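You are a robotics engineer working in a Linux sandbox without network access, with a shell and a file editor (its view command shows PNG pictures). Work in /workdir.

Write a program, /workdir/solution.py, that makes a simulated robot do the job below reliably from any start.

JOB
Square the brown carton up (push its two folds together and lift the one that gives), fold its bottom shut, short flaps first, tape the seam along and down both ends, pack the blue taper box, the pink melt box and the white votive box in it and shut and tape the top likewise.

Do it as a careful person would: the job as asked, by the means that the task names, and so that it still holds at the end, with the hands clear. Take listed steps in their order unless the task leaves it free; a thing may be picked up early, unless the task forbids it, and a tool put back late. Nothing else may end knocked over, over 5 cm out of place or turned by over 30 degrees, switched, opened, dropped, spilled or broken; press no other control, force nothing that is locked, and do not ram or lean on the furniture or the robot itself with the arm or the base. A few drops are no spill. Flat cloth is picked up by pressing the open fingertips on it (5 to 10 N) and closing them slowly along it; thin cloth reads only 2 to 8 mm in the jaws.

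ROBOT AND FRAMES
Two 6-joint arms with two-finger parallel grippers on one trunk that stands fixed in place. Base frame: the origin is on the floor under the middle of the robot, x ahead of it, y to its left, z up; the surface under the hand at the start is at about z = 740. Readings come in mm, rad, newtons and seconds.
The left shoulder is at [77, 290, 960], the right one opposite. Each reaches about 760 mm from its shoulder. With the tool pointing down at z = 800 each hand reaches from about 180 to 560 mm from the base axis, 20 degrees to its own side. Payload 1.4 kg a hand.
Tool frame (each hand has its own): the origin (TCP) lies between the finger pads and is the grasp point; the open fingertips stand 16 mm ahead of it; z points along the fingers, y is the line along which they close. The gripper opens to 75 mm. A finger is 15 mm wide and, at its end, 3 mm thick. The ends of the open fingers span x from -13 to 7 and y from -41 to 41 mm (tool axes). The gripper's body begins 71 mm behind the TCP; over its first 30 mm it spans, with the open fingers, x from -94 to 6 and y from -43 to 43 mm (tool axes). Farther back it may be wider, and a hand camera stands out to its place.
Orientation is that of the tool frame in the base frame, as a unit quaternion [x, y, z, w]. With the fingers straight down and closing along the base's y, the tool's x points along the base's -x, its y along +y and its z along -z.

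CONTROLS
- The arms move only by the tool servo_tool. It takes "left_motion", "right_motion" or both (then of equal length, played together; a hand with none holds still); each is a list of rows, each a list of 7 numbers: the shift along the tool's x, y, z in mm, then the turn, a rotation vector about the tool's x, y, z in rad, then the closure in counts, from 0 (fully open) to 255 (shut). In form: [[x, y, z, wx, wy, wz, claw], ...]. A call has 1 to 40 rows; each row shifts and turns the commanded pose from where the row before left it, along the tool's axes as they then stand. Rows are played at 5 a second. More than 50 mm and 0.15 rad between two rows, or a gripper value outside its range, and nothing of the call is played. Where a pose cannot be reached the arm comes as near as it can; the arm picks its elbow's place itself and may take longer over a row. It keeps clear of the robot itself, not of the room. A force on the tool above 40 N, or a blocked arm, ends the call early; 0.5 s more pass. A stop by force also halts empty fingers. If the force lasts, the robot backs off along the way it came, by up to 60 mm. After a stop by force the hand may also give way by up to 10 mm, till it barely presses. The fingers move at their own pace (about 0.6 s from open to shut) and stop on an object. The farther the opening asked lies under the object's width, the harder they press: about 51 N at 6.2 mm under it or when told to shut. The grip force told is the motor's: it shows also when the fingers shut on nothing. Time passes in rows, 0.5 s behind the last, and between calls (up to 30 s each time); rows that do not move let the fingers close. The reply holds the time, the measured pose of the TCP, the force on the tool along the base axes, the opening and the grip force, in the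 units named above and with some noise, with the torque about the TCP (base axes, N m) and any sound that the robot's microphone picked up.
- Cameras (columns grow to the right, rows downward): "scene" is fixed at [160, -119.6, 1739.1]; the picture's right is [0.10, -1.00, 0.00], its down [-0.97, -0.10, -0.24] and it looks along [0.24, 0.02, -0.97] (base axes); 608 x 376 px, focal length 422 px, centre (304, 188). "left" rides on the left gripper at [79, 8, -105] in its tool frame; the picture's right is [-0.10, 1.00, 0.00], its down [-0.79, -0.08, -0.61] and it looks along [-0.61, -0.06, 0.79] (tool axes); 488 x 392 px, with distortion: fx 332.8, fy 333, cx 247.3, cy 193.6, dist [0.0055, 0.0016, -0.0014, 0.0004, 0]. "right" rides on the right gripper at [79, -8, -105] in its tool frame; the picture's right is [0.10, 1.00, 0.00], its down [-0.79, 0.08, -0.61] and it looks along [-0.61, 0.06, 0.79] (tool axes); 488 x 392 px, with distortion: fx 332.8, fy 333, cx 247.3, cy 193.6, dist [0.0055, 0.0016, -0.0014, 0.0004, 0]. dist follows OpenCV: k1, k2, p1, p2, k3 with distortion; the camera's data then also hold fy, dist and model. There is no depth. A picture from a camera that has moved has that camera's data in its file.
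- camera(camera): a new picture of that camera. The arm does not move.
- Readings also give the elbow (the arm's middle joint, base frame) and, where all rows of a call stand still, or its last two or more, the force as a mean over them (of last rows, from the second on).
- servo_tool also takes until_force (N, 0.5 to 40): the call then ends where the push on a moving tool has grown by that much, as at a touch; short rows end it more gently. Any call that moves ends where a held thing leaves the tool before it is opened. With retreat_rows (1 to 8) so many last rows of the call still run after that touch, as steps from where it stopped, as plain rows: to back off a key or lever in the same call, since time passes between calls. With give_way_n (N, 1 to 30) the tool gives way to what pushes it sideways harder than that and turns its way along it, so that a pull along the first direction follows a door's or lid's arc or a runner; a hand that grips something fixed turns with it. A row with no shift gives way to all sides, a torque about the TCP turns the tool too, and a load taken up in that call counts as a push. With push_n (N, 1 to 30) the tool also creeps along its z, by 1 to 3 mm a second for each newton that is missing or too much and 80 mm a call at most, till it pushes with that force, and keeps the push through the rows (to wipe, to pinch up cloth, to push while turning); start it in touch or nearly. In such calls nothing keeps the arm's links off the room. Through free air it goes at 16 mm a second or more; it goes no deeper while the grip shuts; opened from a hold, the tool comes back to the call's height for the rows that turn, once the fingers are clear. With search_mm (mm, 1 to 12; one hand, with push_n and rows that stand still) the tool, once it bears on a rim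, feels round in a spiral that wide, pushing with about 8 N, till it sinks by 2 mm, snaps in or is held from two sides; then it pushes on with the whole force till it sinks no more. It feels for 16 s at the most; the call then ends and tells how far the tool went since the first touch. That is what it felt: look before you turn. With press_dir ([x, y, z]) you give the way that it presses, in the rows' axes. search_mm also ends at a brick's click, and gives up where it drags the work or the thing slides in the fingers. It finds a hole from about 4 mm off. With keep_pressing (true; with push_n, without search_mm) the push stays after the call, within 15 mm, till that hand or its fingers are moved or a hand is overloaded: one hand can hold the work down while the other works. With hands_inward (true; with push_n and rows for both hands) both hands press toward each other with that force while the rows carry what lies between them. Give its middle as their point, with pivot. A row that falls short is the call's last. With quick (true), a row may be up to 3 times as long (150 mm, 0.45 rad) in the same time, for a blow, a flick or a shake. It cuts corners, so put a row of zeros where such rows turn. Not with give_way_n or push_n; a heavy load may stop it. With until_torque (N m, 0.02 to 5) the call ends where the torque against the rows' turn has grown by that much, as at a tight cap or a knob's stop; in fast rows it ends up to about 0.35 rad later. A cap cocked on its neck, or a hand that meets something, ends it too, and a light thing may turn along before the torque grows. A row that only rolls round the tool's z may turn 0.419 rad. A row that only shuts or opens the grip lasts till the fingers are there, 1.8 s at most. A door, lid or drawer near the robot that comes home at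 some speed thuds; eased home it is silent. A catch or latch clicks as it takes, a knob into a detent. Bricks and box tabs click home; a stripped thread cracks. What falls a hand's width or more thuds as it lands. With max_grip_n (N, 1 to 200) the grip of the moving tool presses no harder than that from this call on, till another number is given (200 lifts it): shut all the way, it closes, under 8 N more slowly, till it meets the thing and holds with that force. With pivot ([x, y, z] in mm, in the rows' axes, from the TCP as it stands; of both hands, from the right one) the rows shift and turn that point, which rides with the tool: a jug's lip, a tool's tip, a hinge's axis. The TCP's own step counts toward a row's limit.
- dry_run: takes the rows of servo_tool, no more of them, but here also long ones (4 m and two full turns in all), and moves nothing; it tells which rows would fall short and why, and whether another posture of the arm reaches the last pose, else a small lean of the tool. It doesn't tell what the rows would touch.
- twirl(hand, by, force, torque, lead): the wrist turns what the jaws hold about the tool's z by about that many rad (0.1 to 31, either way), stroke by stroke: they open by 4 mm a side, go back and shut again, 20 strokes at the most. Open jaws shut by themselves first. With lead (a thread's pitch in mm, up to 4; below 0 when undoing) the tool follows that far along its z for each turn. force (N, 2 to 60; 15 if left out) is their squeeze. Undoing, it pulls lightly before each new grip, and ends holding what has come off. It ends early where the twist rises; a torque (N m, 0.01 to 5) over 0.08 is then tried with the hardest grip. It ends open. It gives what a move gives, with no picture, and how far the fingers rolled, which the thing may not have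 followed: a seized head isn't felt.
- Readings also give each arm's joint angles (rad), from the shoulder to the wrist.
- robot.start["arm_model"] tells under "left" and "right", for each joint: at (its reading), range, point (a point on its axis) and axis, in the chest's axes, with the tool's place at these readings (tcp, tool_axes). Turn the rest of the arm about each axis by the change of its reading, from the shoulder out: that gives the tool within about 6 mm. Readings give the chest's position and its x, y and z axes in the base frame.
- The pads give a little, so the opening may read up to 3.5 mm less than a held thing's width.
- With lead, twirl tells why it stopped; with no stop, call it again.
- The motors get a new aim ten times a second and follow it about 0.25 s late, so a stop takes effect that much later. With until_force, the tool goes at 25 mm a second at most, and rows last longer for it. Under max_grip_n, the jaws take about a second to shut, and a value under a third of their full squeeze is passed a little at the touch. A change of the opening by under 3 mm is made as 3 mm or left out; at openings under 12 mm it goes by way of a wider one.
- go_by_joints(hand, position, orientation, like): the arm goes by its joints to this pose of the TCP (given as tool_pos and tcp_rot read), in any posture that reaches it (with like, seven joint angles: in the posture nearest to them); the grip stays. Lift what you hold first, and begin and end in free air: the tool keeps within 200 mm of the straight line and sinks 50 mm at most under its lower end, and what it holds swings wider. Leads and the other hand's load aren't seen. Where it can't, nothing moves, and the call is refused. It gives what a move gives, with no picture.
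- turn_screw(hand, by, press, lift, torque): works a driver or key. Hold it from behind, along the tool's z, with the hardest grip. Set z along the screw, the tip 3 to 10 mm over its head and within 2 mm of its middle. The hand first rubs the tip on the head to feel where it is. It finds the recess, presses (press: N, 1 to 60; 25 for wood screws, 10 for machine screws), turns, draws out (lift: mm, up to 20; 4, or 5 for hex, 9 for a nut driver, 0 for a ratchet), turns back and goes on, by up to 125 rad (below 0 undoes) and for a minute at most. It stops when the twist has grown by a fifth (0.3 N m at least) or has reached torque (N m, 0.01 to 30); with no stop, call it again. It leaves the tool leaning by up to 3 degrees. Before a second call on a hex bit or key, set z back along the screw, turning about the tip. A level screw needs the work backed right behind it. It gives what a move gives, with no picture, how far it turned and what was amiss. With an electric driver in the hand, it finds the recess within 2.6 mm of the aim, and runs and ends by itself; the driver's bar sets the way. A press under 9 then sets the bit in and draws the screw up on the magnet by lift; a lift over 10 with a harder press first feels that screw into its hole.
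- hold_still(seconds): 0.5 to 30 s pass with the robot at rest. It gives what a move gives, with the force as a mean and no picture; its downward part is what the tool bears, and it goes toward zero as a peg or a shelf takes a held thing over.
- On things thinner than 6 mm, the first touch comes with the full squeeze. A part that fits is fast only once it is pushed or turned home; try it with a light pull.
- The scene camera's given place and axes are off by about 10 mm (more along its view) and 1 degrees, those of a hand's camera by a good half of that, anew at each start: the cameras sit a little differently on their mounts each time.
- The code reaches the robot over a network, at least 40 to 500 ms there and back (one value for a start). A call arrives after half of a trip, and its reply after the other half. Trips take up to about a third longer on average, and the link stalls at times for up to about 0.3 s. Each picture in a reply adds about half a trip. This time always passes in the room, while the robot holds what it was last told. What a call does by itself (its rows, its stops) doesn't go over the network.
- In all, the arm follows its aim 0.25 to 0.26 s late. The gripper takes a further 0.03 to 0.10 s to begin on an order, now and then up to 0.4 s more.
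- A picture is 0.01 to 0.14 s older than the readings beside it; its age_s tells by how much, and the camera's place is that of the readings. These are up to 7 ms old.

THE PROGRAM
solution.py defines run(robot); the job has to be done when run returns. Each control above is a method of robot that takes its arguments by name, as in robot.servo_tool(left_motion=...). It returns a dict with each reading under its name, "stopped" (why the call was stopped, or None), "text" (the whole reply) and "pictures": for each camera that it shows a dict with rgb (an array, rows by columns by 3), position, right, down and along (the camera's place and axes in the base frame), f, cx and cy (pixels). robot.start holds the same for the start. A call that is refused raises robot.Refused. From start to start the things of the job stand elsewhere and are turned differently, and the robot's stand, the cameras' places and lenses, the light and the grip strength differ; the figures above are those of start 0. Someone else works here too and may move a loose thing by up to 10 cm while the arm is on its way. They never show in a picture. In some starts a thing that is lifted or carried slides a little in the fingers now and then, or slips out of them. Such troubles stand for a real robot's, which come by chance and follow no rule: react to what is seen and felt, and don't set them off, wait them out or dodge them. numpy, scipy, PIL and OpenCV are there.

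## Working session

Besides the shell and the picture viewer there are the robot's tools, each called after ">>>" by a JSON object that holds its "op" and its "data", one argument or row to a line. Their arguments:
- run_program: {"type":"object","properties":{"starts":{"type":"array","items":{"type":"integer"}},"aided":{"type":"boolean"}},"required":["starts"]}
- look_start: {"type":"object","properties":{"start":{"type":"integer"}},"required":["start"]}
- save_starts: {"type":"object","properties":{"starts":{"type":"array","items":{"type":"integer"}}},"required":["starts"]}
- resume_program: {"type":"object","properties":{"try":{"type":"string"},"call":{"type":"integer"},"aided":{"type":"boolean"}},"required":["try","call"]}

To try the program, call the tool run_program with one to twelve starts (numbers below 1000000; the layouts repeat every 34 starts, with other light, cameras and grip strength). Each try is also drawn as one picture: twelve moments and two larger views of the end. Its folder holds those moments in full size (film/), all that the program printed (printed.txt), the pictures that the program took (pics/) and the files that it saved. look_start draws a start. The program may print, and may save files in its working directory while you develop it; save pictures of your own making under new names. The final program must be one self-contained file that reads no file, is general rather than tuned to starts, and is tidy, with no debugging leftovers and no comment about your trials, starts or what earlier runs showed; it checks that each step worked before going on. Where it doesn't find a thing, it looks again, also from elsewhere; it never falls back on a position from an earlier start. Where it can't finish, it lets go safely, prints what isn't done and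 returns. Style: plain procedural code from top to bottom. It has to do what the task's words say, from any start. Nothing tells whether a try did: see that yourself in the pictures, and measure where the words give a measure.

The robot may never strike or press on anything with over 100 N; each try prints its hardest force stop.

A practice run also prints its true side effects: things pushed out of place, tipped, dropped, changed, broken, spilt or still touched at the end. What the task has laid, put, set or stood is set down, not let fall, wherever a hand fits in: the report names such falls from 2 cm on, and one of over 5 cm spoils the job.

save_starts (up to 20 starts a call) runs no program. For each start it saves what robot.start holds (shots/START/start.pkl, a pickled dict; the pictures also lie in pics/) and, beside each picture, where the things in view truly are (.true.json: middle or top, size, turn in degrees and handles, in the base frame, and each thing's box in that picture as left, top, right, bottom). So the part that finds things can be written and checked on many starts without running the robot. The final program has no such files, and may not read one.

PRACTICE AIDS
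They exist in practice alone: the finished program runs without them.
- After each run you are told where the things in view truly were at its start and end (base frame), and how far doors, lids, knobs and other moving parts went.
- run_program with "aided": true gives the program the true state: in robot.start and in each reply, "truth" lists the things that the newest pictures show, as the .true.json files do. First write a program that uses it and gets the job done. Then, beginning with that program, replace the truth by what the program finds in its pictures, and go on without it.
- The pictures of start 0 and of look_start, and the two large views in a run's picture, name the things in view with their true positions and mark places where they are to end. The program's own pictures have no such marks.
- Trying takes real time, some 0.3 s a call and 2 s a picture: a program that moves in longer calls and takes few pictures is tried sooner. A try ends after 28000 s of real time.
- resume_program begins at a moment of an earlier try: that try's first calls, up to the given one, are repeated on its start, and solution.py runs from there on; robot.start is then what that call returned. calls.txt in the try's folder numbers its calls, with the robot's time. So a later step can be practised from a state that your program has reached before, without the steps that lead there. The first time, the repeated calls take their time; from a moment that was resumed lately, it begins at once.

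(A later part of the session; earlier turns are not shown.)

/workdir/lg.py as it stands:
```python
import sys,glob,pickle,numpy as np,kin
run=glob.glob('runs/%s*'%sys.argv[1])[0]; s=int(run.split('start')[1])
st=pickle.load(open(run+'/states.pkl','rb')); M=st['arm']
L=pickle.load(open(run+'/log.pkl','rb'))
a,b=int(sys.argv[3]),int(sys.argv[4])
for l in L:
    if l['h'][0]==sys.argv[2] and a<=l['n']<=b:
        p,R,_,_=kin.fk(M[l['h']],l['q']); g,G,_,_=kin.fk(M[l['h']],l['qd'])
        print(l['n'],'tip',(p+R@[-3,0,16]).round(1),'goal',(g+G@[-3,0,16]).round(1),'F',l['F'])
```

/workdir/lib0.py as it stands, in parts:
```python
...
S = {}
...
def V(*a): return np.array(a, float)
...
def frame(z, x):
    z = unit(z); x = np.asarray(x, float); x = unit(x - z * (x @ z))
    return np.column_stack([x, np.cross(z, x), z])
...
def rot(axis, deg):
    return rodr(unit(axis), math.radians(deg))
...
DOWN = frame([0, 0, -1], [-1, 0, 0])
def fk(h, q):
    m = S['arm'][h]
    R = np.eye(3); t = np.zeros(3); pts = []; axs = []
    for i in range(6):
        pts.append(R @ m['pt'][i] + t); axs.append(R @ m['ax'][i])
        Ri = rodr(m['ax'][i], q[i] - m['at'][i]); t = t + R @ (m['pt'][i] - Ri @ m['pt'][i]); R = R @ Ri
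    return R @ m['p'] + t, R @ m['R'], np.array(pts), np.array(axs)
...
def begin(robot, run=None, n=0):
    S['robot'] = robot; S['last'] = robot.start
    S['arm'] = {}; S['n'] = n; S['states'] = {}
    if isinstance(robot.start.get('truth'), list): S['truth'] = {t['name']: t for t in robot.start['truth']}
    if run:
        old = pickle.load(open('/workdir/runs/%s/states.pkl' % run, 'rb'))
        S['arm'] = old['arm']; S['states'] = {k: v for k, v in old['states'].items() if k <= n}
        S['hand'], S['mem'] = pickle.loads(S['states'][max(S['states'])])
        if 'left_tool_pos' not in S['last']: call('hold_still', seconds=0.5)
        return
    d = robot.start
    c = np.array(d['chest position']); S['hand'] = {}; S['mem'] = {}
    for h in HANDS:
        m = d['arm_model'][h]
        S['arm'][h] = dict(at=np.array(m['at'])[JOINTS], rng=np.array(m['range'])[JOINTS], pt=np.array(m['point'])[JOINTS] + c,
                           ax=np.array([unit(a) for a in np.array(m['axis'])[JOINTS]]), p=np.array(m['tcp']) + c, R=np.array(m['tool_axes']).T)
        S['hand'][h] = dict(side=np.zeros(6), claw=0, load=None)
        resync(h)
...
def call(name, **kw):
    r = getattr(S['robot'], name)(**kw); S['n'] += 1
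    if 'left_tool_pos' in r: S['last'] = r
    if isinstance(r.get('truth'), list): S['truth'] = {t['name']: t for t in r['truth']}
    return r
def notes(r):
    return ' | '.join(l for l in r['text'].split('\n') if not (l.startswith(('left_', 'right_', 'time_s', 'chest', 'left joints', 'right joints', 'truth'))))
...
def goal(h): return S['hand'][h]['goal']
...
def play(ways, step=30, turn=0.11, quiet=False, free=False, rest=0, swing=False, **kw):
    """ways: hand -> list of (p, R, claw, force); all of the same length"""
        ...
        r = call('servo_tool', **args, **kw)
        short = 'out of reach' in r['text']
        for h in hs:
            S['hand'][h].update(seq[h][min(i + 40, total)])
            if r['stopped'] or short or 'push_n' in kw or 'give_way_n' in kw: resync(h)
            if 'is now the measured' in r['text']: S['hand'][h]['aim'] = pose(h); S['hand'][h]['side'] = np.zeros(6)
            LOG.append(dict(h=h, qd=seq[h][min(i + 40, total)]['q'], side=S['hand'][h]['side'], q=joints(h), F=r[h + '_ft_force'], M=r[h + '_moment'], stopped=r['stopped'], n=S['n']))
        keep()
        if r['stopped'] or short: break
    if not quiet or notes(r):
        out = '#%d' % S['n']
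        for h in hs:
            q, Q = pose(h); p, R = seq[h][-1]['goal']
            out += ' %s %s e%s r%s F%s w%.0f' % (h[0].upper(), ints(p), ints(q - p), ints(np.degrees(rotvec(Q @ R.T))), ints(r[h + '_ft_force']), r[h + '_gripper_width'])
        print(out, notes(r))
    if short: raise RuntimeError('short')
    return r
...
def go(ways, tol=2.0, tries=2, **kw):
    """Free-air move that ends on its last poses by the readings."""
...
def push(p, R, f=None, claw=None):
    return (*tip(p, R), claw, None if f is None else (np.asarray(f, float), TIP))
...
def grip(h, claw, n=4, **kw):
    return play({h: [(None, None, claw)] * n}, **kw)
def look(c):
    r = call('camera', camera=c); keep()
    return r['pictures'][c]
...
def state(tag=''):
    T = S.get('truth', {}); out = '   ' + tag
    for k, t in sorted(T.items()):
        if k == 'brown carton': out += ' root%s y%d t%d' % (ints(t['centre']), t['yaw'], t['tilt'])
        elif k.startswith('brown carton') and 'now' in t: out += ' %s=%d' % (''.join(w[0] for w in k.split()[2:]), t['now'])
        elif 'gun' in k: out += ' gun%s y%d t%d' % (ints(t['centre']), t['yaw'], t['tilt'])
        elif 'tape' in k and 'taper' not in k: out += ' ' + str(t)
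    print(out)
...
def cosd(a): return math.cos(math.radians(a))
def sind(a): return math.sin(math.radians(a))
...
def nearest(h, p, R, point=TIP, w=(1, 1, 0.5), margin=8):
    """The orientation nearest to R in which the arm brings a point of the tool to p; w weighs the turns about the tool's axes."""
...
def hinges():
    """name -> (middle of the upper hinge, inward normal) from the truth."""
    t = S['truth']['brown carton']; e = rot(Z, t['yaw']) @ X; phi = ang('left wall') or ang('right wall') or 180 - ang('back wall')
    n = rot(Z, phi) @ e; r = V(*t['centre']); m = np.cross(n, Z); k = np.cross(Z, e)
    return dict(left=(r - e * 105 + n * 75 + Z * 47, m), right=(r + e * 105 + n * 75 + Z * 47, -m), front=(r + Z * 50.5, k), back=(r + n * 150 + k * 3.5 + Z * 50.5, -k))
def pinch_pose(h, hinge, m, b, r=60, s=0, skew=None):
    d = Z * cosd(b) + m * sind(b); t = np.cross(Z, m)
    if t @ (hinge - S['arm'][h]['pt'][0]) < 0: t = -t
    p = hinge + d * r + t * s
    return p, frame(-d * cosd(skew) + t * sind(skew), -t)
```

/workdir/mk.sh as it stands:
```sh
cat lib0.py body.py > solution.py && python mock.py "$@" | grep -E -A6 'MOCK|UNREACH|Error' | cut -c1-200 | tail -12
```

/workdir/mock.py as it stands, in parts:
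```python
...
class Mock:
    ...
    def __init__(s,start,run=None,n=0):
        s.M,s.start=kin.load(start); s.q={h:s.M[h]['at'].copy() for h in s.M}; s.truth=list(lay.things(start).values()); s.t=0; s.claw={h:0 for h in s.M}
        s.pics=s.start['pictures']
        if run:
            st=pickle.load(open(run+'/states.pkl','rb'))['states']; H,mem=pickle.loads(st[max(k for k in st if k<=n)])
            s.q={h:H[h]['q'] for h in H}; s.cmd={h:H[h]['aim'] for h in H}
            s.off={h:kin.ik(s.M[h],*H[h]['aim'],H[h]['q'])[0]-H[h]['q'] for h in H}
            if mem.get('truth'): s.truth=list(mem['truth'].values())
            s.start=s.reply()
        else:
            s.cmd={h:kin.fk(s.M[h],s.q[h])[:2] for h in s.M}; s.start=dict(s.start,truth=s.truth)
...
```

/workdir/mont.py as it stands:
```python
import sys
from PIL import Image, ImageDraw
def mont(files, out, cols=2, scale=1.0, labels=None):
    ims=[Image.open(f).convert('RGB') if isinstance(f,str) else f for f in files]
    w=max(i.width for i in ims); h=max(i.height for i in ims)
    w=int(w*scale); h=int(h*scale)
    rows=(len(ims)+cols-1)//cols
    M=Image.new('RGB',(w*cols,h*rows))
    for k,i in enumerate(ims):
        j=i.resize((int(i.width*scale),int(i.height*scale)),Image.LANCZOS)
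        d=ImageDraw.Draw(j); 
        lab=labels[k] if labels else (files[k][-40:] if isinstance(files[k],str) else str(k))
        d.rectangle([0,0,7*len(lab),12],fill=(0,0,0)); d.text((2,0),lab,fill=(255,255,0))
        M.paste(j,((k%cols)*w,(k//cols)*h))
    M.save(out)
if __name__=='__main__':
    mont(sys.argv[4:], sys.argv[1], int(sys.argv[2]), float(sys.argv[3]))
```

>>> {"op": "resume_program", "data": {
  "try": "runs/023_start18",
  "call": 38,
  "aided": true
}}

```text
start 18: the program crashed; ended at 135 s after 17 calls; force stops 0; side effects: none; picture: runs/025_start18/film.png
truly, at the start (base frame, mm): brown carton middle [428.0, -55.0, 742.0], turned -90.0 degrees; blue taper box middle [398.0, 200.0, 753.0], turned 2.0 degrees; brown carton inside top [383.0, -55.0, 818.0], turned -90.0 degrees; pink melt box middle [396.0, 118.0, 757.0], turned 5.0 degrees; white votive box middle [628.0, 174.0, 760.0], turned -110.0 degrees; purple wax rosette middle [398.0, 336.0, 766.0], turned 132.0 degrees; teal wax rosette middle [458.0, 336.0, 766.0], turned -154.0 degrees; brown carton front bottom flap middle [339.0, -55.0, 742.0], turned to 0.0 degrees (shut 90.0, open 0.0); brown carton left bottom flap middle [343.0, -25.0, 748.0], turned to 0.0 degrees (shut 90.0, open 0.0); pink wax bloom middle [398.0, 394.0, 766.0], turned 95.0 degrees; brown carton back bottom flap middle [339.0, -205.0, 751.0], turned to 0.0 degrees (shut 90.0, open 0.0); plant board middle [458.0, 365.0, 750.0], turned -90.0 degrees; tall wax cactus middle [518.0, 365.0, 782.0], turned -117.0 degrees; brown carton left wall middle [428.0, -25.0, 748.0], turned to 2.0 degrees (shut 90.0, open 0.0); brown carton back wall middle [428.0, -205.0, 751.0], turned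 to 178.0 degrees (shut 90.0, open 0.0); brown carton left top flap middle [513.0, -25.0, 748.0], turned to 0.0 degrees (shut 90.0, open 0.0)
truly, at the end (base frame, mm): brown carton middle [536.0, -29.0, 866.0], turned 125.0 degrees; blue taper box middle [398.0, 200.0, 753.0], turned 2.0 degrees; brown carton inside top [473.0, -72.0, 911.0], turned 125.0 degrees; pink melt box middle [393.0, 131.0, 757.0], turned 7.0 degrees; white votive box middle [628.0, 174.0, 760.0], turned -110.0 degrees; brown carton left bottom flap middle [520.0, -138.0, 946.0], turned to 31.6 degrees (shut 90.0, open 0.0); brown carton front bottom flap middle [537.0, -28.0, 955.0], turned to -1.4 degrees (shut 90.0, open 0.0); brown carton back bottom flap middle [400.0, -109.0, 955.0], turned to -5.8 degrees (shut 90.0, open 0.0); brown carton right bottom flap middle [409.0, 20.0, 951.0], turned to -0.1 degrees (shut 90.0, open 0.0); brown carton left wall middle [530.0, -156.0, 866.0], turned to 85.7 degrees (shut 90.0, open 0.0); brown carton back wall middle [404.0, -107.0, 866.0], turned to 94.3 degrees (shut 90.0, open 0.0); purple wax rosette middle [398.0, 336.0, 766.0], turned 132.0 degrees; pink wax bloom middle [398.0, 394.0, 766.0], turned 95.0 degrees; teal wax rosette middle [458.0, 336.0, 766.0], turned -154.0 degrees; plant board middle [458.0, 365.0, 750.0], turned -90.0 degrees; brown carton front top flap middle [535.0, -29.0, 778.0], turned to 1.2 degrees (shut 90.0, open 0.0)
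truly, parts that move: brown carton front bottom flap turns from 90 (shut) to 0 (open) degrees: 0 at the start, -1.9 to 1.1 on the way, -1.4 at the end; brown carton left bottom flap turns from 90 (shut) to 0 (open) degrees: 0 at the start, -3.6 to 56.4 on the way, 31.6 at the end; brown carton back bottom flap turns from 90 (shut) to 0 (open) degrees: 0 at the start, -5.8 to 0 on the way, -5.8 at the end; brown carton left wall turns from 90 (shut) to 0 (open) degrees: 2 at the start, 2 to 86.4 on the way, 85.7 at the end; brown carton back wall turns from 90 (shut) to 0 (open) degrees: 178 at the start, 93.6 to 178 on the way, 94.3 at the end; brown carton left top flap turns from 90 (shut) to 0 (open) degrees: 0 at the start, 0 to 0 on the way, 0 at the end; brown carton right bottom flap turns from 90 (shut) to 0 (open) degrees: -0 at the start, -0.1 to -0 on the way, -0.1 at the end; brown carton back top flap turns from 90 (shut) to 0 (open) degrees: 0 at the start, -2.2 to 0.5 on the way, 0.5 at the end
#43 R (537,-144,973) e(0,1,3) r(0,0,0) F(-1,0,0) w2 
   left root(520,-29,867) y129 t90 bbf=-5 bw=98 fbf=1 ftf=1 lbf=-3 ltf=0 lw=81 rbf=0
#44 R (529,-131,971) e(-3,3,6) r(0,0,1) F(7,3,6) w2 
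   15 root(516,-27,867) y129 t90 bbf=-5 bw=97 fbf=1 ftf=1 lbf=10 ltf=0 lw=82 rbf=0 rw=82
      M [-0.   0.6 -0. ] about -0.28
#45 R (521,-119,965) e(-3,3,8) r(0,0,0) F(3,4,7) w2 
   30 root(517,-26,867) y129 t90 bbf=-5 bw=96 fbf=0 ftf=1 lbf=26 ltf=0 lw=83 rbf=0 rw=83
      M [-0.1  0.8 -0.2] about -0.34
#46 R (516,-112,959) e(1,-4,7) r(-1,-1,0) F(-2,1,7) w2 
   40 root(524,-31,872) y127 t90 bbf=-5 btf=0 bw=95 fbf=-1 ftf=1 lbf=41 ltf=0 lw=84 rbf=0 rw=84
      M [-0.1  0.7 -0.1] about -0.3
#47 R (512,-106,952) e(2,2,8) r(0,-1,0) F(-2,1,8) w3 
   50 root(527,-27,866) y128 t90 bbf=-5 btf=-1 bw=94 fbf=-1 ftf=1 lbf=47 ltf=0 lw=85 rbf=0 rw=85
      M [ 0.2  0.9 -0. ] about -0.64
#48 R (509,-102,945) e(3,1,9) r(-1,0,0) F(-3,-1,13) w2 
   58 root(533,-27,866) y126 t90 bbf=-5 btf=-2 bw=93 fbf=-1 ftf=1 lbf=55 ltf=0 lw=86 rbf=0 rw=86
      M [ 0.4  1.6 -0. ] about -1.22
   held root(533,-27,866) y126 t90 bbf=-5 btf=-2 bw=93 fbf=-1 ftf=1 lbf=56 ltf=0 lw=86 rbf=0 rtf=0
#51 R (522,-121,966) e(13,-20,3) r(-3,-5,-1) F(0,-1,7) w3 
   back root(544,-48,881) y124 t91 bbf=-5 btf=0 bw=93 fbf=-1 ftf=1 lbf=38 ltf=0 lw=86 rbf=0
#52 R (522,-121,966) e(6,-3,-7) r(4,-2,-1) F(-1,0,2) w31 
   open root(541,-39,866) y124 t90 bbf=-5 btf=0 bw=94 fbf=-1 ftf=1 lbf=31 ltf=0 lw=85 rbf=0
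   clear bbf=-5 bw=94 fbf=-1 ftf=1 lbf=31 ltf=0 lw=85 rbf=0
Traceback (most recent call last):
  File "solution.py", line 278, in run
    hinge, m = hinges()[name]
               ~~~~~~^^
  File "solution.py", line 266, in hinges
    t = S['truth']['brown carton']; e = rot(Z, t['yaw']) @ X; phi = ang('left wall') or ang('right wall') or 180 - ang('back wall')
        ~~~~~~~~~~^^^^^^^^^^^^^^^^
KeyError: 'brown carton'
```

```bash
cd /workdir; python - <<'EOF'
s=open('lib0.py').read()
s=s.replace("    if isinstance(r.get('truth'), list): S['truth'] = {t['name']: t for t in r['truth']}\n    return r","    if isinstance(r.get('truth'), list):\n        S['seen'] = {t['name']: t for t in r['truth']}; S['truth'] = {**S.get('truth', {}), **S['seen']}\n    return r")
s=s.replace("    if isinstance(robot.start.get('truth'), list): S['truth'] = {t['name']: t for t in robot.start['truth']}\n","    if isinstance(robot.start.get('truth'), list): S['seen'] = S['truth'] = {t['name']: t for t in robot.start['truth']}\n")
s=s.replace("        if 'left_tool_pos' not in S['last']: call(","        S['truth'] = {**(S['mem'].get('truth') or {}), **S.get('truth', {})}\n        if 'left_tool_pos' not in S['last']: call(")
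s=s.replace("    T = S.get('truth', {}); out = '   ' + tag","    T = S.get('seen', {}); out = '   ' + tag")
s=s.replace("elif k.startswith('brown carton') and 'now' in t: out","elif k.startswith('brown carton') and 'now' in t and abs(t['now']) > 2.5 and 'back wall' not in k: out")
open('lib0.py','w').write(s)
EOF
cat > body.py <<'EOF'
def prebend(h, name, top=56, skew=30, s=15):
    hinge, m = hinges()[name]
    P = lambda b, r=60: pinch_pose(h, hinge, m, b, r, s, skew)
    go({h: [(*P(0, 112), 100)]}, swing=True, tries=1)
    go({h: [P(0)]}, tries=1); grip(h, 255, quiet=True)
    play({h: [P(b) for b in range(8, top + 1, 8)]}, step=8, rest=2, free=True); state('bent')
    play({h: [P(top - 12)]}, step=8, free=True, quiet=True); grip(h, 110, quiet=True)
    go({h: [P(top - 12, 125)]}, tries=0); go({h: [(goal(h)[0] + Z * 25, None)]}, tries=0); state('clear')
def park(h):
    sg = 1 if h == 'left' else -1
    go({h: [(V(300, 330 * sg, 1000), DOWN)]}, swing=True, tries=0)
def pushdown(h, name, angles):
    hinge, m = hinges()[name]
    t = m if m @ (hinge - S['arm'][h]['pt'][0]) < 0 else -m
    def at(b, r=60, up=0):
        p = hinge + (Z * cosd(b) + m * sind(b)) * r + (Z * sind(b) - m * cosd(b)) * 6 + Z * up
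        return push(p, nearest(h, p, frame(-Z - m * 0.2, t), w=(1, 0.3, 1), margin=6), None, 20)
    go({h: [at(20, up=40)]}, swing=True, tries=0); go({h: [at(20)]})
    for b in angles:
        r = play({h: [at(b)]}, step=8, rest=2, free=True); state(str(b))
        if r['stopped']: break
    look('scene')
    for b in (115, 100):
        play({h: [at(b)]}, step=15, rest=2, free=True); state(str(b))
    go({h: [at(70, up=90)]}, tries=0); state('free')
def run(robot):
    begin(robot, '025_start18', 55)
    S['truth']['brown carton'] = dict(centre=[536, -29, 866], yaw=125)
    prebend('right', 'right', s=20); park('right'); look('scene')
    pushdown('left', 'right', (35, 50, 65, 80, 95, 110, 122, 132, 140, 146))
EOF
tail -2 runs/025_start18/calls.txt | cut -c1-100; sh mk.sh 025 55
```

```text
54 134.5 s servo_tool
55 134.8 s camera
MOCK OK, time 44
```

>>> {"op": "resume_program", "data": {
  "try": "runs/025_start18",
  "call": 55,
  "aided": true
}}

```text
start 18: the program crashed; ended at 170 s after 18 calls; force stops 0; side effects: carton right bottom is still touched; picture: runs/026_start18/film.png
truly, at the start (base frame, mm): brown carton middle [428.0, -55.0, 742.0], turned -90.0 degrees; blue taper box middle [398.0, 200.0, 753.0], turned 2.0 degrees; brown carton inside top [383.0, -55.0, 818.0], turned -90.0 degrees; pink melt box middle [396.0, 118.0, 757.0], turned 5.0 degrees; white votive box middle [628.0, 174.0, 760.0], turned -110.0 degrees; purple wax rosette middle [398.0, 336.0, 766.0], turned 132.0 degrees; teal wax rosette middle [458.0, 336.0, 766.0], turned -154.0 degrees; brown carton front bottom flap middle [339.0, -55.0, 742.0], turned to 0.0 degrees (shut 90.0, open 0.0); brown carton left bottom flap middle [343.0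, -25.0, 748.0], turned to 0.0 degrees (shut 90.0, open 0.0); pink wax bloom middle [398.0, 394.0, 766.0], turned 95.0 degrees; brown carton back bottom flap middle [339.0, -205.0, 751.0], turned to 0.0 degrees (shut 90.0, open 0.0); plant board middle [458.0, 365.0, 750.0], turned -90.0 degrees; tall wax cactus middle [518.0, 365.0, 782.0], turned -117.0 degrees; brown carton left wall middle [428.0, -25.0, 748.0], turned to 2.0 degrees (shut 90.0, open 0.0); brown carton back wall middle [428.0, -205.0, 751.0], turned to 178.0 degrees (shut 90.0, open 0.0); brown carton left top flap middle [513.0, -25.0, 748.0], turned to 0.0 degrees (shut 90.0, open 0.0)
truly, at the end (base frame, mm): brown carton middle [442.0, -292.0, 866.0], turned 98.0 degrees; blue taper box middle [398.0, 200.0, 753.0], turned 2.0 degrees; brown carton inside top [366.0, -304.0, 911.0], turned 98.0 degrees; pink melt box middle [393.0, 131.0, 757.0], turned 7.0 degrees; white votive box middle [628.0, 174.0, 760.0], turned -110.0 degrees; brown carton right bottom flap middle [351.0, -221.0, 936.0], turned to 53.8 degrees (shut 90.0, open 0.0); brown carton back bottom flap middle [283.0, -301.0, 955.0], turned to -7.3 degrees (shut 90.0, open 0.0); brown carton right wall middle [349.0, -190.0, 866.0], turned to 84.2 degrees (shut 90.0, open 0.0); brown carton left bottom flap middle [379.0, -382.0, 946.0], turned to 30.7 degrees (shut 90.0, open 0.0); brown carton front bottom flap middle [443.0, -292.0, 955.0], turned to -1.4 degrees (shut 90.0, open 0.0); brown carton back wall middle [288.0, -300.0, 866.0], turned to 95.8 degrees (shut 90.0, open 0.0); brown carton left wall middle [380.0, -402.0, 866.0], turned to 84.2 degrees (shut 90.0, open 0.0); brown carton right top flap middle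 [350.0, -190.0, 782.0], turned to -0.0 degrees (shut 90.0, open 0.0); brown carton back top flap middle [289.0, -300.0, 778.0], turned to 0.6 degrees (shut 90.0, open 0.0); brown carton front top flap middle [442.0, -292.0, 778.0], turned to 0.4 degrees (shut 90.0, open 0.0); brown carton left top flap middle [380.0, -402.0, 782.0], turned to 0.0 degrees (shut 90.0, open 0.0)
truly, parts that move: brown carton front bottom flap turns from 90 (shut) to 0 (open) degrees: 0 at the start, -1.9 to 1.1 on the way, -1.4 at the end; brown carton left bottom flap turns from 90 (shut) to 0 (open) degrees: 0 at the start, -3.6 to 56.4 on the way, 30.7 at the end; brown carton back bottom flap turns from 90 (shut) to 0 (open) degrees: 0 at the start, -7.3 to 0 on the way, -7.3 at the end; brown carton left wall turns from 90 (shut) to 0 (open) degrees: 2 at the start, 2 to 86.4 on the way, 84.2 at the end; brown carton back wall turns from 90 (shut) to 0 (open) degrees: 178 at the start, 93.6 to 178 on the way, 95.8 at the end; brown carton left top flap turns from 90 (shut) to 0 (open) degrees: 0 at the start, 0 to 0 on the way, 0 at the end; brown carton right bottom flap turns from 90 (shut) to 0 (open) degrees: -0 at the start, -0.1 to 53.8 on the way, 53.8 at the end; brown carton back top flap turns from 90 (shut) to 0 (open) degrees: 0 at the start, -2.2 to 0.6 on the way, 0.6 at the end
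#61 R (454,-14,947) e(8,-4,11) r(0,-4,-1) F(0,0,2) w2 
   bent bbf=-5 lbf=31 lw=83 rbf=53
   clear bbf=-5 lbf=31 lw=82 rbf=25
#70 L (351,-191,978) e(0,5,4) r(0,0,1) F(-1,2,2) w70 
   35 root(442,-284,866) y98 t90 bbf=-7 lbf=30 lw=82 rbf=29 gun(462,-443,769) y6 t0
#71 L (351,-204,968) e(1,0,5) r(-1,0,0) F(-1,3,2) w70 
   50 root(442,-292,866) y98 t90 bbf=-7 lbf=30 lw=84 rbf=37 gun(462,-443,769) y6 t0
#72 L (351,-213,956) e(1,0,8) r(-1,0,0) F(-1,3,5) w70 
   65 root(442,-292,866) y98 t90 bbf=-7 lbf=30 lw=84 rbf=51 gun(462,-443,769) y6 t0
#73 L (351,-220,941) e(1,5,20) r(-1,-1,0) F(-1,5,6) w70 left hand out of reach, approached as far as the arm can: row 1 (row 1: the arm can't take that pose from this posture; short by 7.0 mm and 0.017 rad)
Traceback (most recent call last):
  File "solution.py", line 305, in run
    pushdown('left', 'right', (35, 50, 65, 80, 95, 110, 122, 132, 140, 146))
    ~~~~~~~~^^^^^^^^^^^^^^^^^^^^^^^^^^^^^^^^^^^^^^^^^^^^^^^^^^^^^^^^^^^^^^^^
  File "solution.py", line 295, in pushdown
    r = play({h: [at(b)]}, step=8, rest=2, free=True); state(str(b))
  File "solution.py", line 156, in play
    if short: raise RuntimeError('short')
              ^^^^^^^^^^^^^^^^^^^^^^^^^^^
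RuntimeError: short
```

```bash
cd /workdir; python - <<'EOF'
from mont import mont
import glob
fs=sorted(glob.glob('runs/026_start18/film/*.png'))
mont(fs,'view/m.png',4,0.55,[f.split('/')[-1] for f in fs])
EOF
tail -18 runs/026_start18/calls.txt | tr '\n' ';'; python lg.py 026 r 56 66
```

```text
56 137.3 s servo_tool;57 138.5 s servo_tool;58 139.9 s servo_tool;59 141.2 s servo_tool;60 143.2 s servo_tool;61 147.3 s servo_tool;62 148.8 s servo_tool;63 150.6 s servo_tool;64 152.2 s servo_tool;65 153.5 s servo_tool;66 157.0 s servo_tool;67 157.3 s camera;68 162.2 s servo_tool;69 163.7 s servo_tool;70 165.4 s servo_tool;71 167.2 s servo_tool;72 169.1 s servo_tool;73 170.3 s servo_tool;56 tip [ 435.1   36.3 1011.6] goal [ 437.6   34.3 1012.6] F [-4.5, -5.5, -4.1]
57 tip [ 439.6   32.7 1011.8] goal [ 437.6   34.3 1012.6] F [2.5, 3.2, 2.7]
58 tip [435.1  33.1 944.3] goal [437.6  34.3 960.6] F [6.5, 4.5, 2.2]
59 tip [440.   36.8 964.5] goal [437.6  34.3 960.6] F [-0.1, 0.2, -2.5]
60 tip [440.9  37.  965.9] goal [437.6  34.3 960.6] F [0.0, -0.4, -0.7]
61 tip [466.1  -4.6 950.6] goal [457.8   0.4 939.6] F [0.1, 0.3, 2.4]
62 tip [449.5  13.  950.9] goal [454.5   5.9 947.3] F [-1.8, -0.6, 0.4]
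63 tip [444.   10.1 947.8] goal [454.5   5.9 947.3] F [-1.9, -0.7, -2.5]
64 tip [478.2 -35.2 995.4] goal [477.5 -32.9 994. ] F [-8.0, -0.2, -2.3]
65 tip [ 477.4  -32.3 1018.1] goal [ 477.7  -33.  1019. ] F [-6.0, -1.8, -1.5]
66 tip [ 303.4 -329.3  981.4] goal [ 303. -330.  984.] F [4.0, 0.3, 1.7]
```

View /workdir/view/m.png

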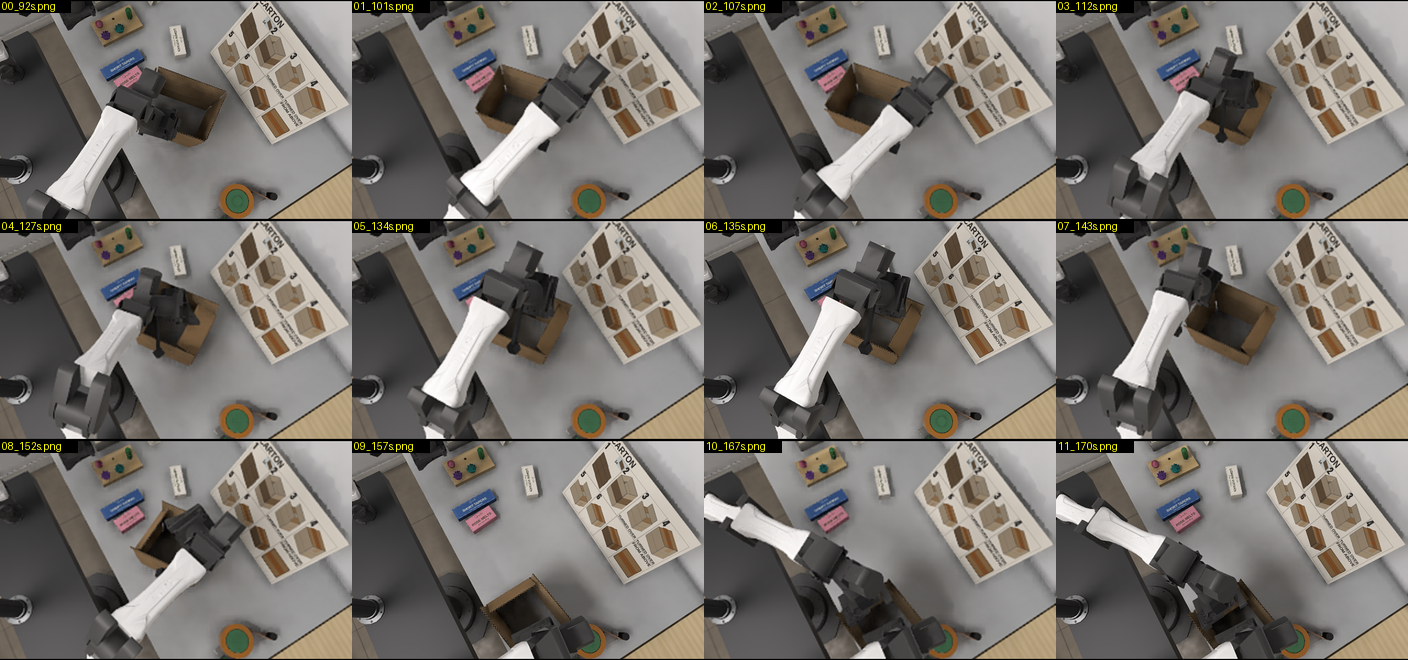

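```bash
cd /workdir; python - <<'EOF'
s=open('body.py').read()
s=s[:s.index('def park')]+'''def park(h):
    sg = 1 if h == 'left' else -1
    p, R = goal(h); q = S['hand'][h]['q'].copy(); q[1] -= 0.15
    go({h: [fk(h, q)[:2], (V(300, 330 * sg, 1060), rot(Y, -20) @ DOWN)]}, swing=True, tries=0)
'''+s[s.index('def pushdown'):s.index('def run')]+'''def run(robot):
    begin(robot, '026_start18', 65)
    park('right'); look('scene'); state()
    pushdown('left', 'right', (35, 50, 65, 80, 95, 110, 122, 132, 140, 146))
'''
open('body.py','w').write(s)
EOF
sh mk.sh 026 65
```

```text
KeyError: 'name'
```

>>> {"op": "resume_program", "data": {
  "try": "runs/026_start18",
  "call": 65,
  "aided": true
}}

```text
start 18: the program ran to its end; ended at 190 s after 20 calls; force stops 0; side effects: none; picture: runs/027_start18/film.png
truly, at the start (base frame, mm): brown carton middle [428.0, -55.0, 742.0], turned -90.0 degrees; blue taper box middle [398.0, 200.0, 753.0], turned 2.0 degrees; brown carton inside top [383.0, -55.0, 818.0], turned -90.0 degrees; pink melt box middle [396.0, 118.0, 757.0], turned 5.0 degrees; white votive box middle [628.0, 174.0, 760.0], turned -110.0 degrees; purple wax rosette middle [398.0, 336.0, 766.0], turned 132.0 degrees; teal wax rosette middle [458.0, 336.0, 766.0], turned -154.0 degrees; brown carton front bottom flap middle [339.0, -55.0, 742.0], turned to 0.0 degrees (shut 90.0, open 0.0); brown carton left bottom flap middle [343.0, -25.0, 748.0], turned to 0.0 degrees (shut 90.0, open 0.0); pink wax bloom middle [398.0, 394.0, 766.0], turned 95.0 degrees; brown carton back bottom flap middle [339.0, -205.0, 751.0], turned to 0.0 degrees (shut 90.0, open 0.0); plant board middle [458.0, 365.0, 750.0], turned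 -90.0 degrees; tall wax cactus middle [518.0, 365.0, 782.0], turned -117.0 degrees; brown carton left wall middle [428.0, -25.0, 748.0], turned to 2.0 degrees (shut 90.0, open 0.0); brown carton back wall middle [428.0, -205.0, 751.0], turned to 178.0 degrees (shut 90.0, open 0.0); brown carton left top flap middle [513.0, -25.0, 748.0], turned to 0.0 degrees (shut 90.0, open 0.0)
truly, at the end (base frame, mm): brown carton middle [603.0, -146.0, 866.0], turned 123.0 degrees; blue taper box middle [398.0, 200.0, 753.0], turned 2.0 degrees; brown carton inside top [539.0, -188.0, 911.0], turned 123.0 degrees; pink melt box middle [393.0, 131.0, 757.0], turned 7.0 degrees; white votive box middle [628.0, 174.0, 760.0], turned -110.0 degrees; brown carton right bottom flap middle [484.0, -108.0, 946.0], turned to 29.9 degrees (shut 90.0, open 0.0); brown carton right wall middle [475.0, -91.0, 866.0], turned to 82.9 degrees (shut 90.0, open 0.0); brown carton back bottom flap middle [461.0, -217.0, 955.0], turned to -8.0 degrees (shut 90.0, open 0.0); brown carton front bottom flap middle [603.0, -145.0, 955.0], turned to -1.5 degrees (shut 90.0, open 0.0); brown carton back wall middle [465.0, -214.0, 866.0], turned to 97.1 degrees (shut 90.0, open 0.0); brown carton right top flap middle [475.0, -90.0, 782.0], turned to -0.0 degrees (shut 90.0, open 0.0); brown carton left bottom flap middle [583.0, -252.0, 946.0], turned to 31.3 degrees (shut 90.0, open 0.0); brown carton back top flap middle [466.0, -214.0, 778.0], turned to 0.9 degrees (shut 90.0, open 0.0); brown carton left wall middle [592.0, -269.0, 866.0], turned to 82.9 degrees (shut 90.0, open 0.0); brown carton front top flap middle [602.0, -146.0, 778.0], turned to 0.8 degrees (shut 90.0, open 0.0); green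 tape gun middle [462.0, -443.0, 769.0], turned 6.0 degrees
truly, parts that move: brown carton front bottom flap turns from 90 (shut) to 0 (open) degrees: 0 at the start, -1.7 to 0 on the way, -1.5 at the end; brown carton left bottom flap turns from 90 (shut) to 0 (open) degrees: 0 at the start, 0 to 31.6 on the way, 31.3 at the end; brown carton back bottom flap turns from 90 (shut) to 0 (open) degrees: 0 at the start, -8 to 0 on the way, -8 at the end; brown carton left wall turns from 90 (shut) to 0 (open) degrees: 2 at the start, 2 to 85.7 on the way, 82.9 at the end; brown carton back wall turns from 90 (shut) to 0 (open) degrees: 178 at the start, 94.3 to 178 on the way, 97.1 at the end; brown carton left top flap turns from 90 (shut) to 0 (open) degrees: 0 at the start, 0 to 0 on the way, 0 at the end; brown carton right bottom flap turns from 90 (shut) to 0 (open) degrees: -0.1 at the start, -0.1 to 60.5 on the way, 29.9 at the end; brown carton right wall turns from 90 (shut) to 0 (open) degrees: 85.7 at the start, 82.5 to 85.7 on the way, 82.9 at the end
    root(545,-48,866) y124 t90 bbf=-5 lbf=31 lw=82 rbf=25 rw=82
#72 L (429,-15,980) e(0,0,4) r(-1,0,1) F(-7,6,-3) w70 
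   35 root(552,-59,866) y124 t90 bbf=-5 lbf=31 lw=82 rbf=25 rw=82 gun(462,-443,769) y6 t0
#73 L (435,-26,971) e(1,-1,3) r(0,0,0) F(-3,4,0) w70 
   50 root(560,-75,866) y124 t90 bbf=-5 lbf=31 lw=82 rbf=27 rw=82 gun(462,-443,769) y6 t0
#74 L (439,-34,958) e(-4,6,4) r(1,0,0) F(-6,6,-1) w70 
   65 root(560,-76,866) y124 t90 bbf=-5 lbf=31 lw=82 rbf=34 rw=82 gun(462,-443,769) y6 t0
#75 L (442,-40,944) e(4,-1,1) r(0,-1,0) F(-3,4,2) w70 
   80 root(579,-100,866) y125 t90 bbf=-5 lbf=31 lw=82 rbf=29 rw=82 gun(462,-443,769) y6 t0
#76 L (443,-42,928) e(-6,7,-5) r(2,1,0) F(-1,4,4) w70 
   95 root(580,-102,866) y125 t90 bbf=-5 lbf=31 lw=82 rbf=31 rw=82 gun(462,-443,769) y6 t0
#77 L (442,-41,913) e(3,-4,9) r(-1,-1,0) F(-4,5,3) w70 
   110 root(587,-114,866) y123 t90 bbf=-5 lbf=31 lw=82 rbf=31 rw=82 gun(462,-443,769) y6 t0
#78 L (441,-38,901) e(5,-6,18) r(-2,-3,-1) F(-3,3,8) w70 
   122 root(588,-113,866) y123 t90 bbf=-5 lbf=31 lw=82 rbf=32 rw=82 gun(462,-443,769) y6 t0
#79 L (438,-33,893) e(2,-2,7) r(-1,-1,0) F(-2,0,13) w70 
   132 root(587,-116,866) y123 t90 bbf=-6 lbf=31 lw=82 rbf=44 rw=82 gun(462,-443,769) y6 t0
#80 L (436,-29,886) e(-5,2,-16) r(1,2,0) F(2,-2,13) w70 
   140 root(593,-128,866) y124 t90 bbf=-8 lbf=31 lw=83 rbf=60 rw=83 gun(462,-443,769) y6 t0
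#81 L (434,-25,882) e(2,0,0) r(0,0,0) F(-2,1,0) w70 
   146 root(601,-142,866) y124 t90 bbf=-8 lbf=31 lw=83 rbf=34 rw=83 gun(462,-443,769) y6 t0
#83 L (442,-40,908) e(-5,5,-20) r(2,3,0) F(-1,1,-1) w70 
   115 root(602,-145,866) y123 t90 bbf=-8 lbf=31 lw=82 rbf=30 rw=82 gun(462,-443,769) y6 t0
#84 L (443,-42,923) e(2,-1,-7) r(0,0,0) F(0,0,-2) w70 
   100 root(603,-146,866) y123 t90 bbf=-8 lbf=31 lw=82 rbf=29 rw=82 gun(462,-443,769) y6 t0
   free root(603,-146,866) y123 t90 bbf=-8 lbf=31 lw=82 rbf=29 rw=82 gun(462,-443,769) y6 t0
```

```bash
cd /workdir
python - <<'EOF'
s=open('mock.py').read()
s=s.replace("s.truth=list(mem['truth'].values())","s.truth=[dict(v,name=k) for k,v in mem['truth'].items()]")
open('mock.py','w').write(s)
s=open('lib0.py').read()
s=s.replace("""        if r['stopped'] or short: break
""","""        if r['stopped'] or short: break
""").replace("    if short: raise RuntimeError('short')\n","    if short and not S.get('lenient'): raise RuntimeError('short')\n")
s+='''def park(h):
    sg = 1 if h == 'left' else -1
    q = S['hand'][h]['q'].copy(); q[1] -= 0.15
    go({h: [fk(h, q)[:2], (V(300, 330 * sg, 1060), rot(Y, -20) @ DOWN)]}, swing=True, tries=0)
'''
s=s.replace("elif 'gun' in k: out","elif 'gun' in k and S.get('gun'): out")
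open('lib0.py','w').write(s)
EOF
cat > body.py <<'EOF'
def hook(h, name, steps):
    hinge, m = hinges()[name]
    t = np.cross(Z, m); t = t if t @ (hinge - S['arm'][h]['pt'][0]) > 0 else -t
    def at(d, z, f=0, tilt=15):
        p = hinge + m * d + Z * z + t * 12
        return push(p, nearest(h, p, frame(-Z * cosd(tilt) - m * sind(tilt), -m), w=(0.5, 1, 1), margin=8), -Z * f, 255)
    go({h: [at(20, 120)]}, swing=True, tries=0); go({h: [at(20, 75)]})
    print(goal(h)[1][:, 2] * 100)
    for s in steps:
        r = play({h: [at(*s)]}, step=8, rest=2, free=True); state(str(s))
        if r['stopped']: break
    look('scene')
    go({h: [at(35, 30)]}, tries=0); go({h: [at(35, 110)]}, tries=0); state('free')
def run(robot):
    begin(robot, '027_start18', 67); S['lenient'] = 1
    hook('right', 'right', [(22, 55), (26, 42), (31, 30), (38, 20), (45, 8), (48, -4), (44, -16), (38, -26), (32, -34), (28, -42), (24, -46)])
EOF
grep -E '^(66|67|68) ' runs/027_start18/calls.txt; sh mk.sh 027 67
```

```text
66 157.4 s servo_tool
67 157.7 s camera
68 161.4 s servo_tool
MOCK OK, time 26
```

>>> {"op": "resume_program", "data": {
  "try": "runs/027_start18",
  "call": 67,
  "aided": true
}}

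```text
start 18: the program ran to its end; ended at 188 s after 17 calls; force stops 0; side effects: none; picture: runs/028_start18/film.png
truly, at the start (base frame, mm): brown carton middle [428.0, -55.0, 742.0], turned -90.0 degrees; blue taper box middle [398.0, 200.0, 753.0], turned 2.0 degrees; brown carton inside top [383.0, -55.0, 818.0], turned -90.0 degrees; pink melt box middle [396.0, 118.0, 757.0], turned 5.0 degrees; white votive box middle [628.0, 174.0, 760.0], turned -110.0 degrees; purple wax rosette middle [398.0, 336.0, 766.0], turned 132.0 degrees; teal wax rosette middle [458.0, 336.0, 766.0], turned -154.0 degrees; brown carton front bottom flap middle [339.0, -55.0, 742.0], turned to 0.0 degrees (shut 90.0, open 0.0); brown carton left bottom flap middle [343.0, -25.0, 748.0], turned to 0.0 degrees (shut 90.0, open 0.0); pink wax bloom middle [398.0, 394.0, 766.0], turned 95.0 degrees; brown carton back bottom flap middle [339.0, -205.0, 751.0], turned to 0.0 degrees (shut 90.0, open 0.0); plant board middle [458.0, 365.0, 750.0], turned -90.0 degrees; tall wax cactus middle [518.0, 365.0, 782.0], turned -117.0 degrees; brown carton left wall middle [428.0, -25.0, 748.0], turned to 2.0 degrees (shut 90.0, open 0.0); brown carton back wall middle [428.0, -205.0, 751.0], turned to 178.0 degrees (shut 90.0, open 0.0); brown carton left top flap middle [513.0, -25.0, 748.0], turned to 0.0 degrees (shut 90.0, open 0.0)
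truly, at the end (base frame, mm): brown carton middle [526.0, -21.0, 866.0], turned 124.0 degrees; blue taper box middle [398.0, 200.0, 753.0], turned 2.0 degrees; brown carton inside top [463.0, -63.0, 911.0], turned 124.0 degrees; pink melt box middle [393.0, 131.0, 757.0], turned 7.0 degrees; white votive box middle [628.0, 174.0, 760.0], turned -110.0 degrees; brown carton front bottom flap middle [527.0, -20.0, 955.0], turned to -1.4 degrees (shut 90.0, open 0.0); brown carton back bottom flap middle [390.0, -102.0, 955.0], turned to -8.3 degrees (shut 90.0, open 0.0); brown carton right bottom flap middle [421.0, -3.0, 918.0], turned to 83.0 degrees (shut 90.0, open 0.0); brown carton left bottom flap middle [503.0, -122.0, 935.0], turned to 55.6 degrees (shut 90.0, open 0.0); brown carton right wall middle [401.0, 29.0, 866.0], turned to 87.0 degrees (shut 90.0, open 0.0); brown carton back wall middle [394.0, -99.0, 866.0], turned to 93.0 degrees (shut 90.0, open 0.0); purple wax rosette middle [398.0, 336.0, 766.0], turned 132.0 degrees; brown carton left wall middle [519.0, -149.0, 866.0], turned to 87.0 degrees (shut 90.0, open 0.0); pink wax bloom middle [398.0, 394.0, 766.0], turned 95.0 degrees; teal wax rosette middle [458.0, 336.0, 766.0], turned -154.0 degrees; plant board middle [458.0, 365.0, 750.0], turned -90.0 degrees
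truly, parts that move: brown carton front bottom flap turns from 90 (shut) to 0 (open) degrees: 0 at the start, -1.5 to 0 on the way, -1.4 at the end; brown carton left bottom flap turns from 90 (shut) to 0 (open) degrees: 0 at the start, 0 to 98.3 on the way, 55.6 at the end; brown carton back bottom flap turns from 90 (shut) to 0 (open) degrees: 0 at the start, -8.8 to 0 on the way, -8.3 at the end; brown carton left wall turns from 90 (shut) to 0 (open) degrees: 2 at the start, 2 to 87.6 on the way, 87 at the end; brown carton back wall turns from 90 (shut) to 0 (open) degrees: 178 at the start, 92.4 to 178 on the way, 93 at the end; brown carton left top flap turns from 90 (shut) to 0 (open) degrees: 0 at the start, 0 to 0 on the way, 0 at the end; brown carton right bottom flap turns from 90 (shut) to 0 (open) degrees: 25.3 at the start, 25.3 to 135.8 on the way, 83 at the end; brown carton right wall turns from 90 (shut) to 0 (open) degrees: 82.8 at the start, 82.8 to 87.6 on the way, 87 at the end
[  2.   30.5 -95.2]
#71 R (439,-11,984) e(1,1,11) r(1,-2,0) F(-4,-2,4) w0 
   (22, 55) root(543,-43,871) y124 t90 bbf=-5 lbf=31 lw=82 rbf=33 rw=82
#72 R (441,-14,971) e(1,-2,3) r(0,0,0) F(-7,-4,3) w0 
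   (26, 42) root(537,-34,878) y124 t89 bbf=-7 lbf=31 lw=83 rbf=60 rw=83
#73 R (444,-19,959) e(3,-2,11) r(1,-1,-1) F(-5,-4,6) w0 
   (31, 30) root(538,-36,876) y123 t89 bbf=-7 lbf=30 lw=83 rbf=62 rw=83
#74 R (447,-25,949) e(2,4,4) r(0,-1,0) F(-1,0,11) w0 
   (38, 20) root(532,-26,866) y123 t90 bbf=-8 lbf=31 lw=85 rbf=72 rw=85
#75 R (451,-31,937) e(-1,8,15) r(1,-1,0) F(-9,0,13) w0 
   (45, 8) root(532,-25,866) y123 t90 bbf=-8 lbf=31 lw=85 rbf=72 rw=85
#76 R (452,-33,925) e(-7,6,-18) r(1,2,3) F(-1,2,7) w0 
   (48, -4) root(532,-38,866) y124 t90 bbf=-8 lbf=80 lw=87 rbf=112 rw=87
#77 R (450,-30,913) e(-3,-1,-12) r(-1,2,0) F(7,5,6) w0 
   (44, -16) root(532,-39,866) y123 t90 bbf=-8 lbf=85 lw=87 rbf=118 rw=87
#78 R (448,-24,903) e(-1,-5,-3) r(-1,0,0) F(6,3,5) w0 
   (38, -26) root(532,-39,866) y123 t90 bbf=-8 lbf=84 lw=87 rbf=119 rw=87
#79 R (445,-19,895) e(2,-7,2) r(-1,0,-1) F(4,-1,4) w0 
   (32, -34) root(532,-39,866) y123 t90 bbf=-8 lbf=86 lw=87 rbf=122 rw=87
#80 R (443,-15,887) e(2,-4,-3) r(-1,0,-1) F(6,-1,6) w0 
   (28, -42) root(533,-38,866) y123 t90 bbf=-8 lbf=97 lw=87 rbf=135 rw=87
#81 R (441,-12,883) e(3,1,0) r(0,-1,0) F(6,0,6) w0 
   (24, -46) root(532,-30,866) y124 t90 bbf=-8 lbf=98 lw=87 rbf=135 rw=87
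   free root(526,-21,866) y124 t90 bbf=-8 lbf=55 lw=87 rbf=83 rw=87
```

```bash
cd /workdir
python - <<'EOF'
s=open('body.py').read()
s=s[:s.index('def run')]+'''def side_fold(h, name, top=76, skew=65):
    hinge, m = hinges()[name]
    def P(b, back=0):
        p, R = pinch_pose(h, hinge, m, b, 55, -85, skew)
        return p - R[:, 2] * back, R
    go({h: [(*P(0, 65), 100)]}, swing=True, tries=1)
    go({h: [P(0)]}, tries=1); grip(h, 255); state(name)
    for b in (25, 50, top):
        play({h: [P(a) for a in np.linspace(b - 18, b, 4)]}, step=8, rest=2, free=True); state('bent')
    look('scene')
    play({h: [P(top - 15)]}, step=8, free=True, quiet=True); grip(h, 150, quiet=True); state('open')
    go({h: [P(top - 20, 70)]}, tries=0); state('clear')
def run(robot):
    begin(robot, '028_start18', 84); S['lenient'] = 1
    hook('right', 'left', [(38, 40), (46, 22), (50, 4), (46, -14), (38, -28), (30, -40)])
    park('right'); look('scene'); state()
    side_fold('left', 'back'); side_fold('left', 'front'); look('scene')
'''
open('body.py','w').write(s)
EOF
tail -1 runs/028_start18/calls.txt; sh mk.sh 028 84
```

```text
84 187.9 s servo_tool
MOCK OK, time 64
```

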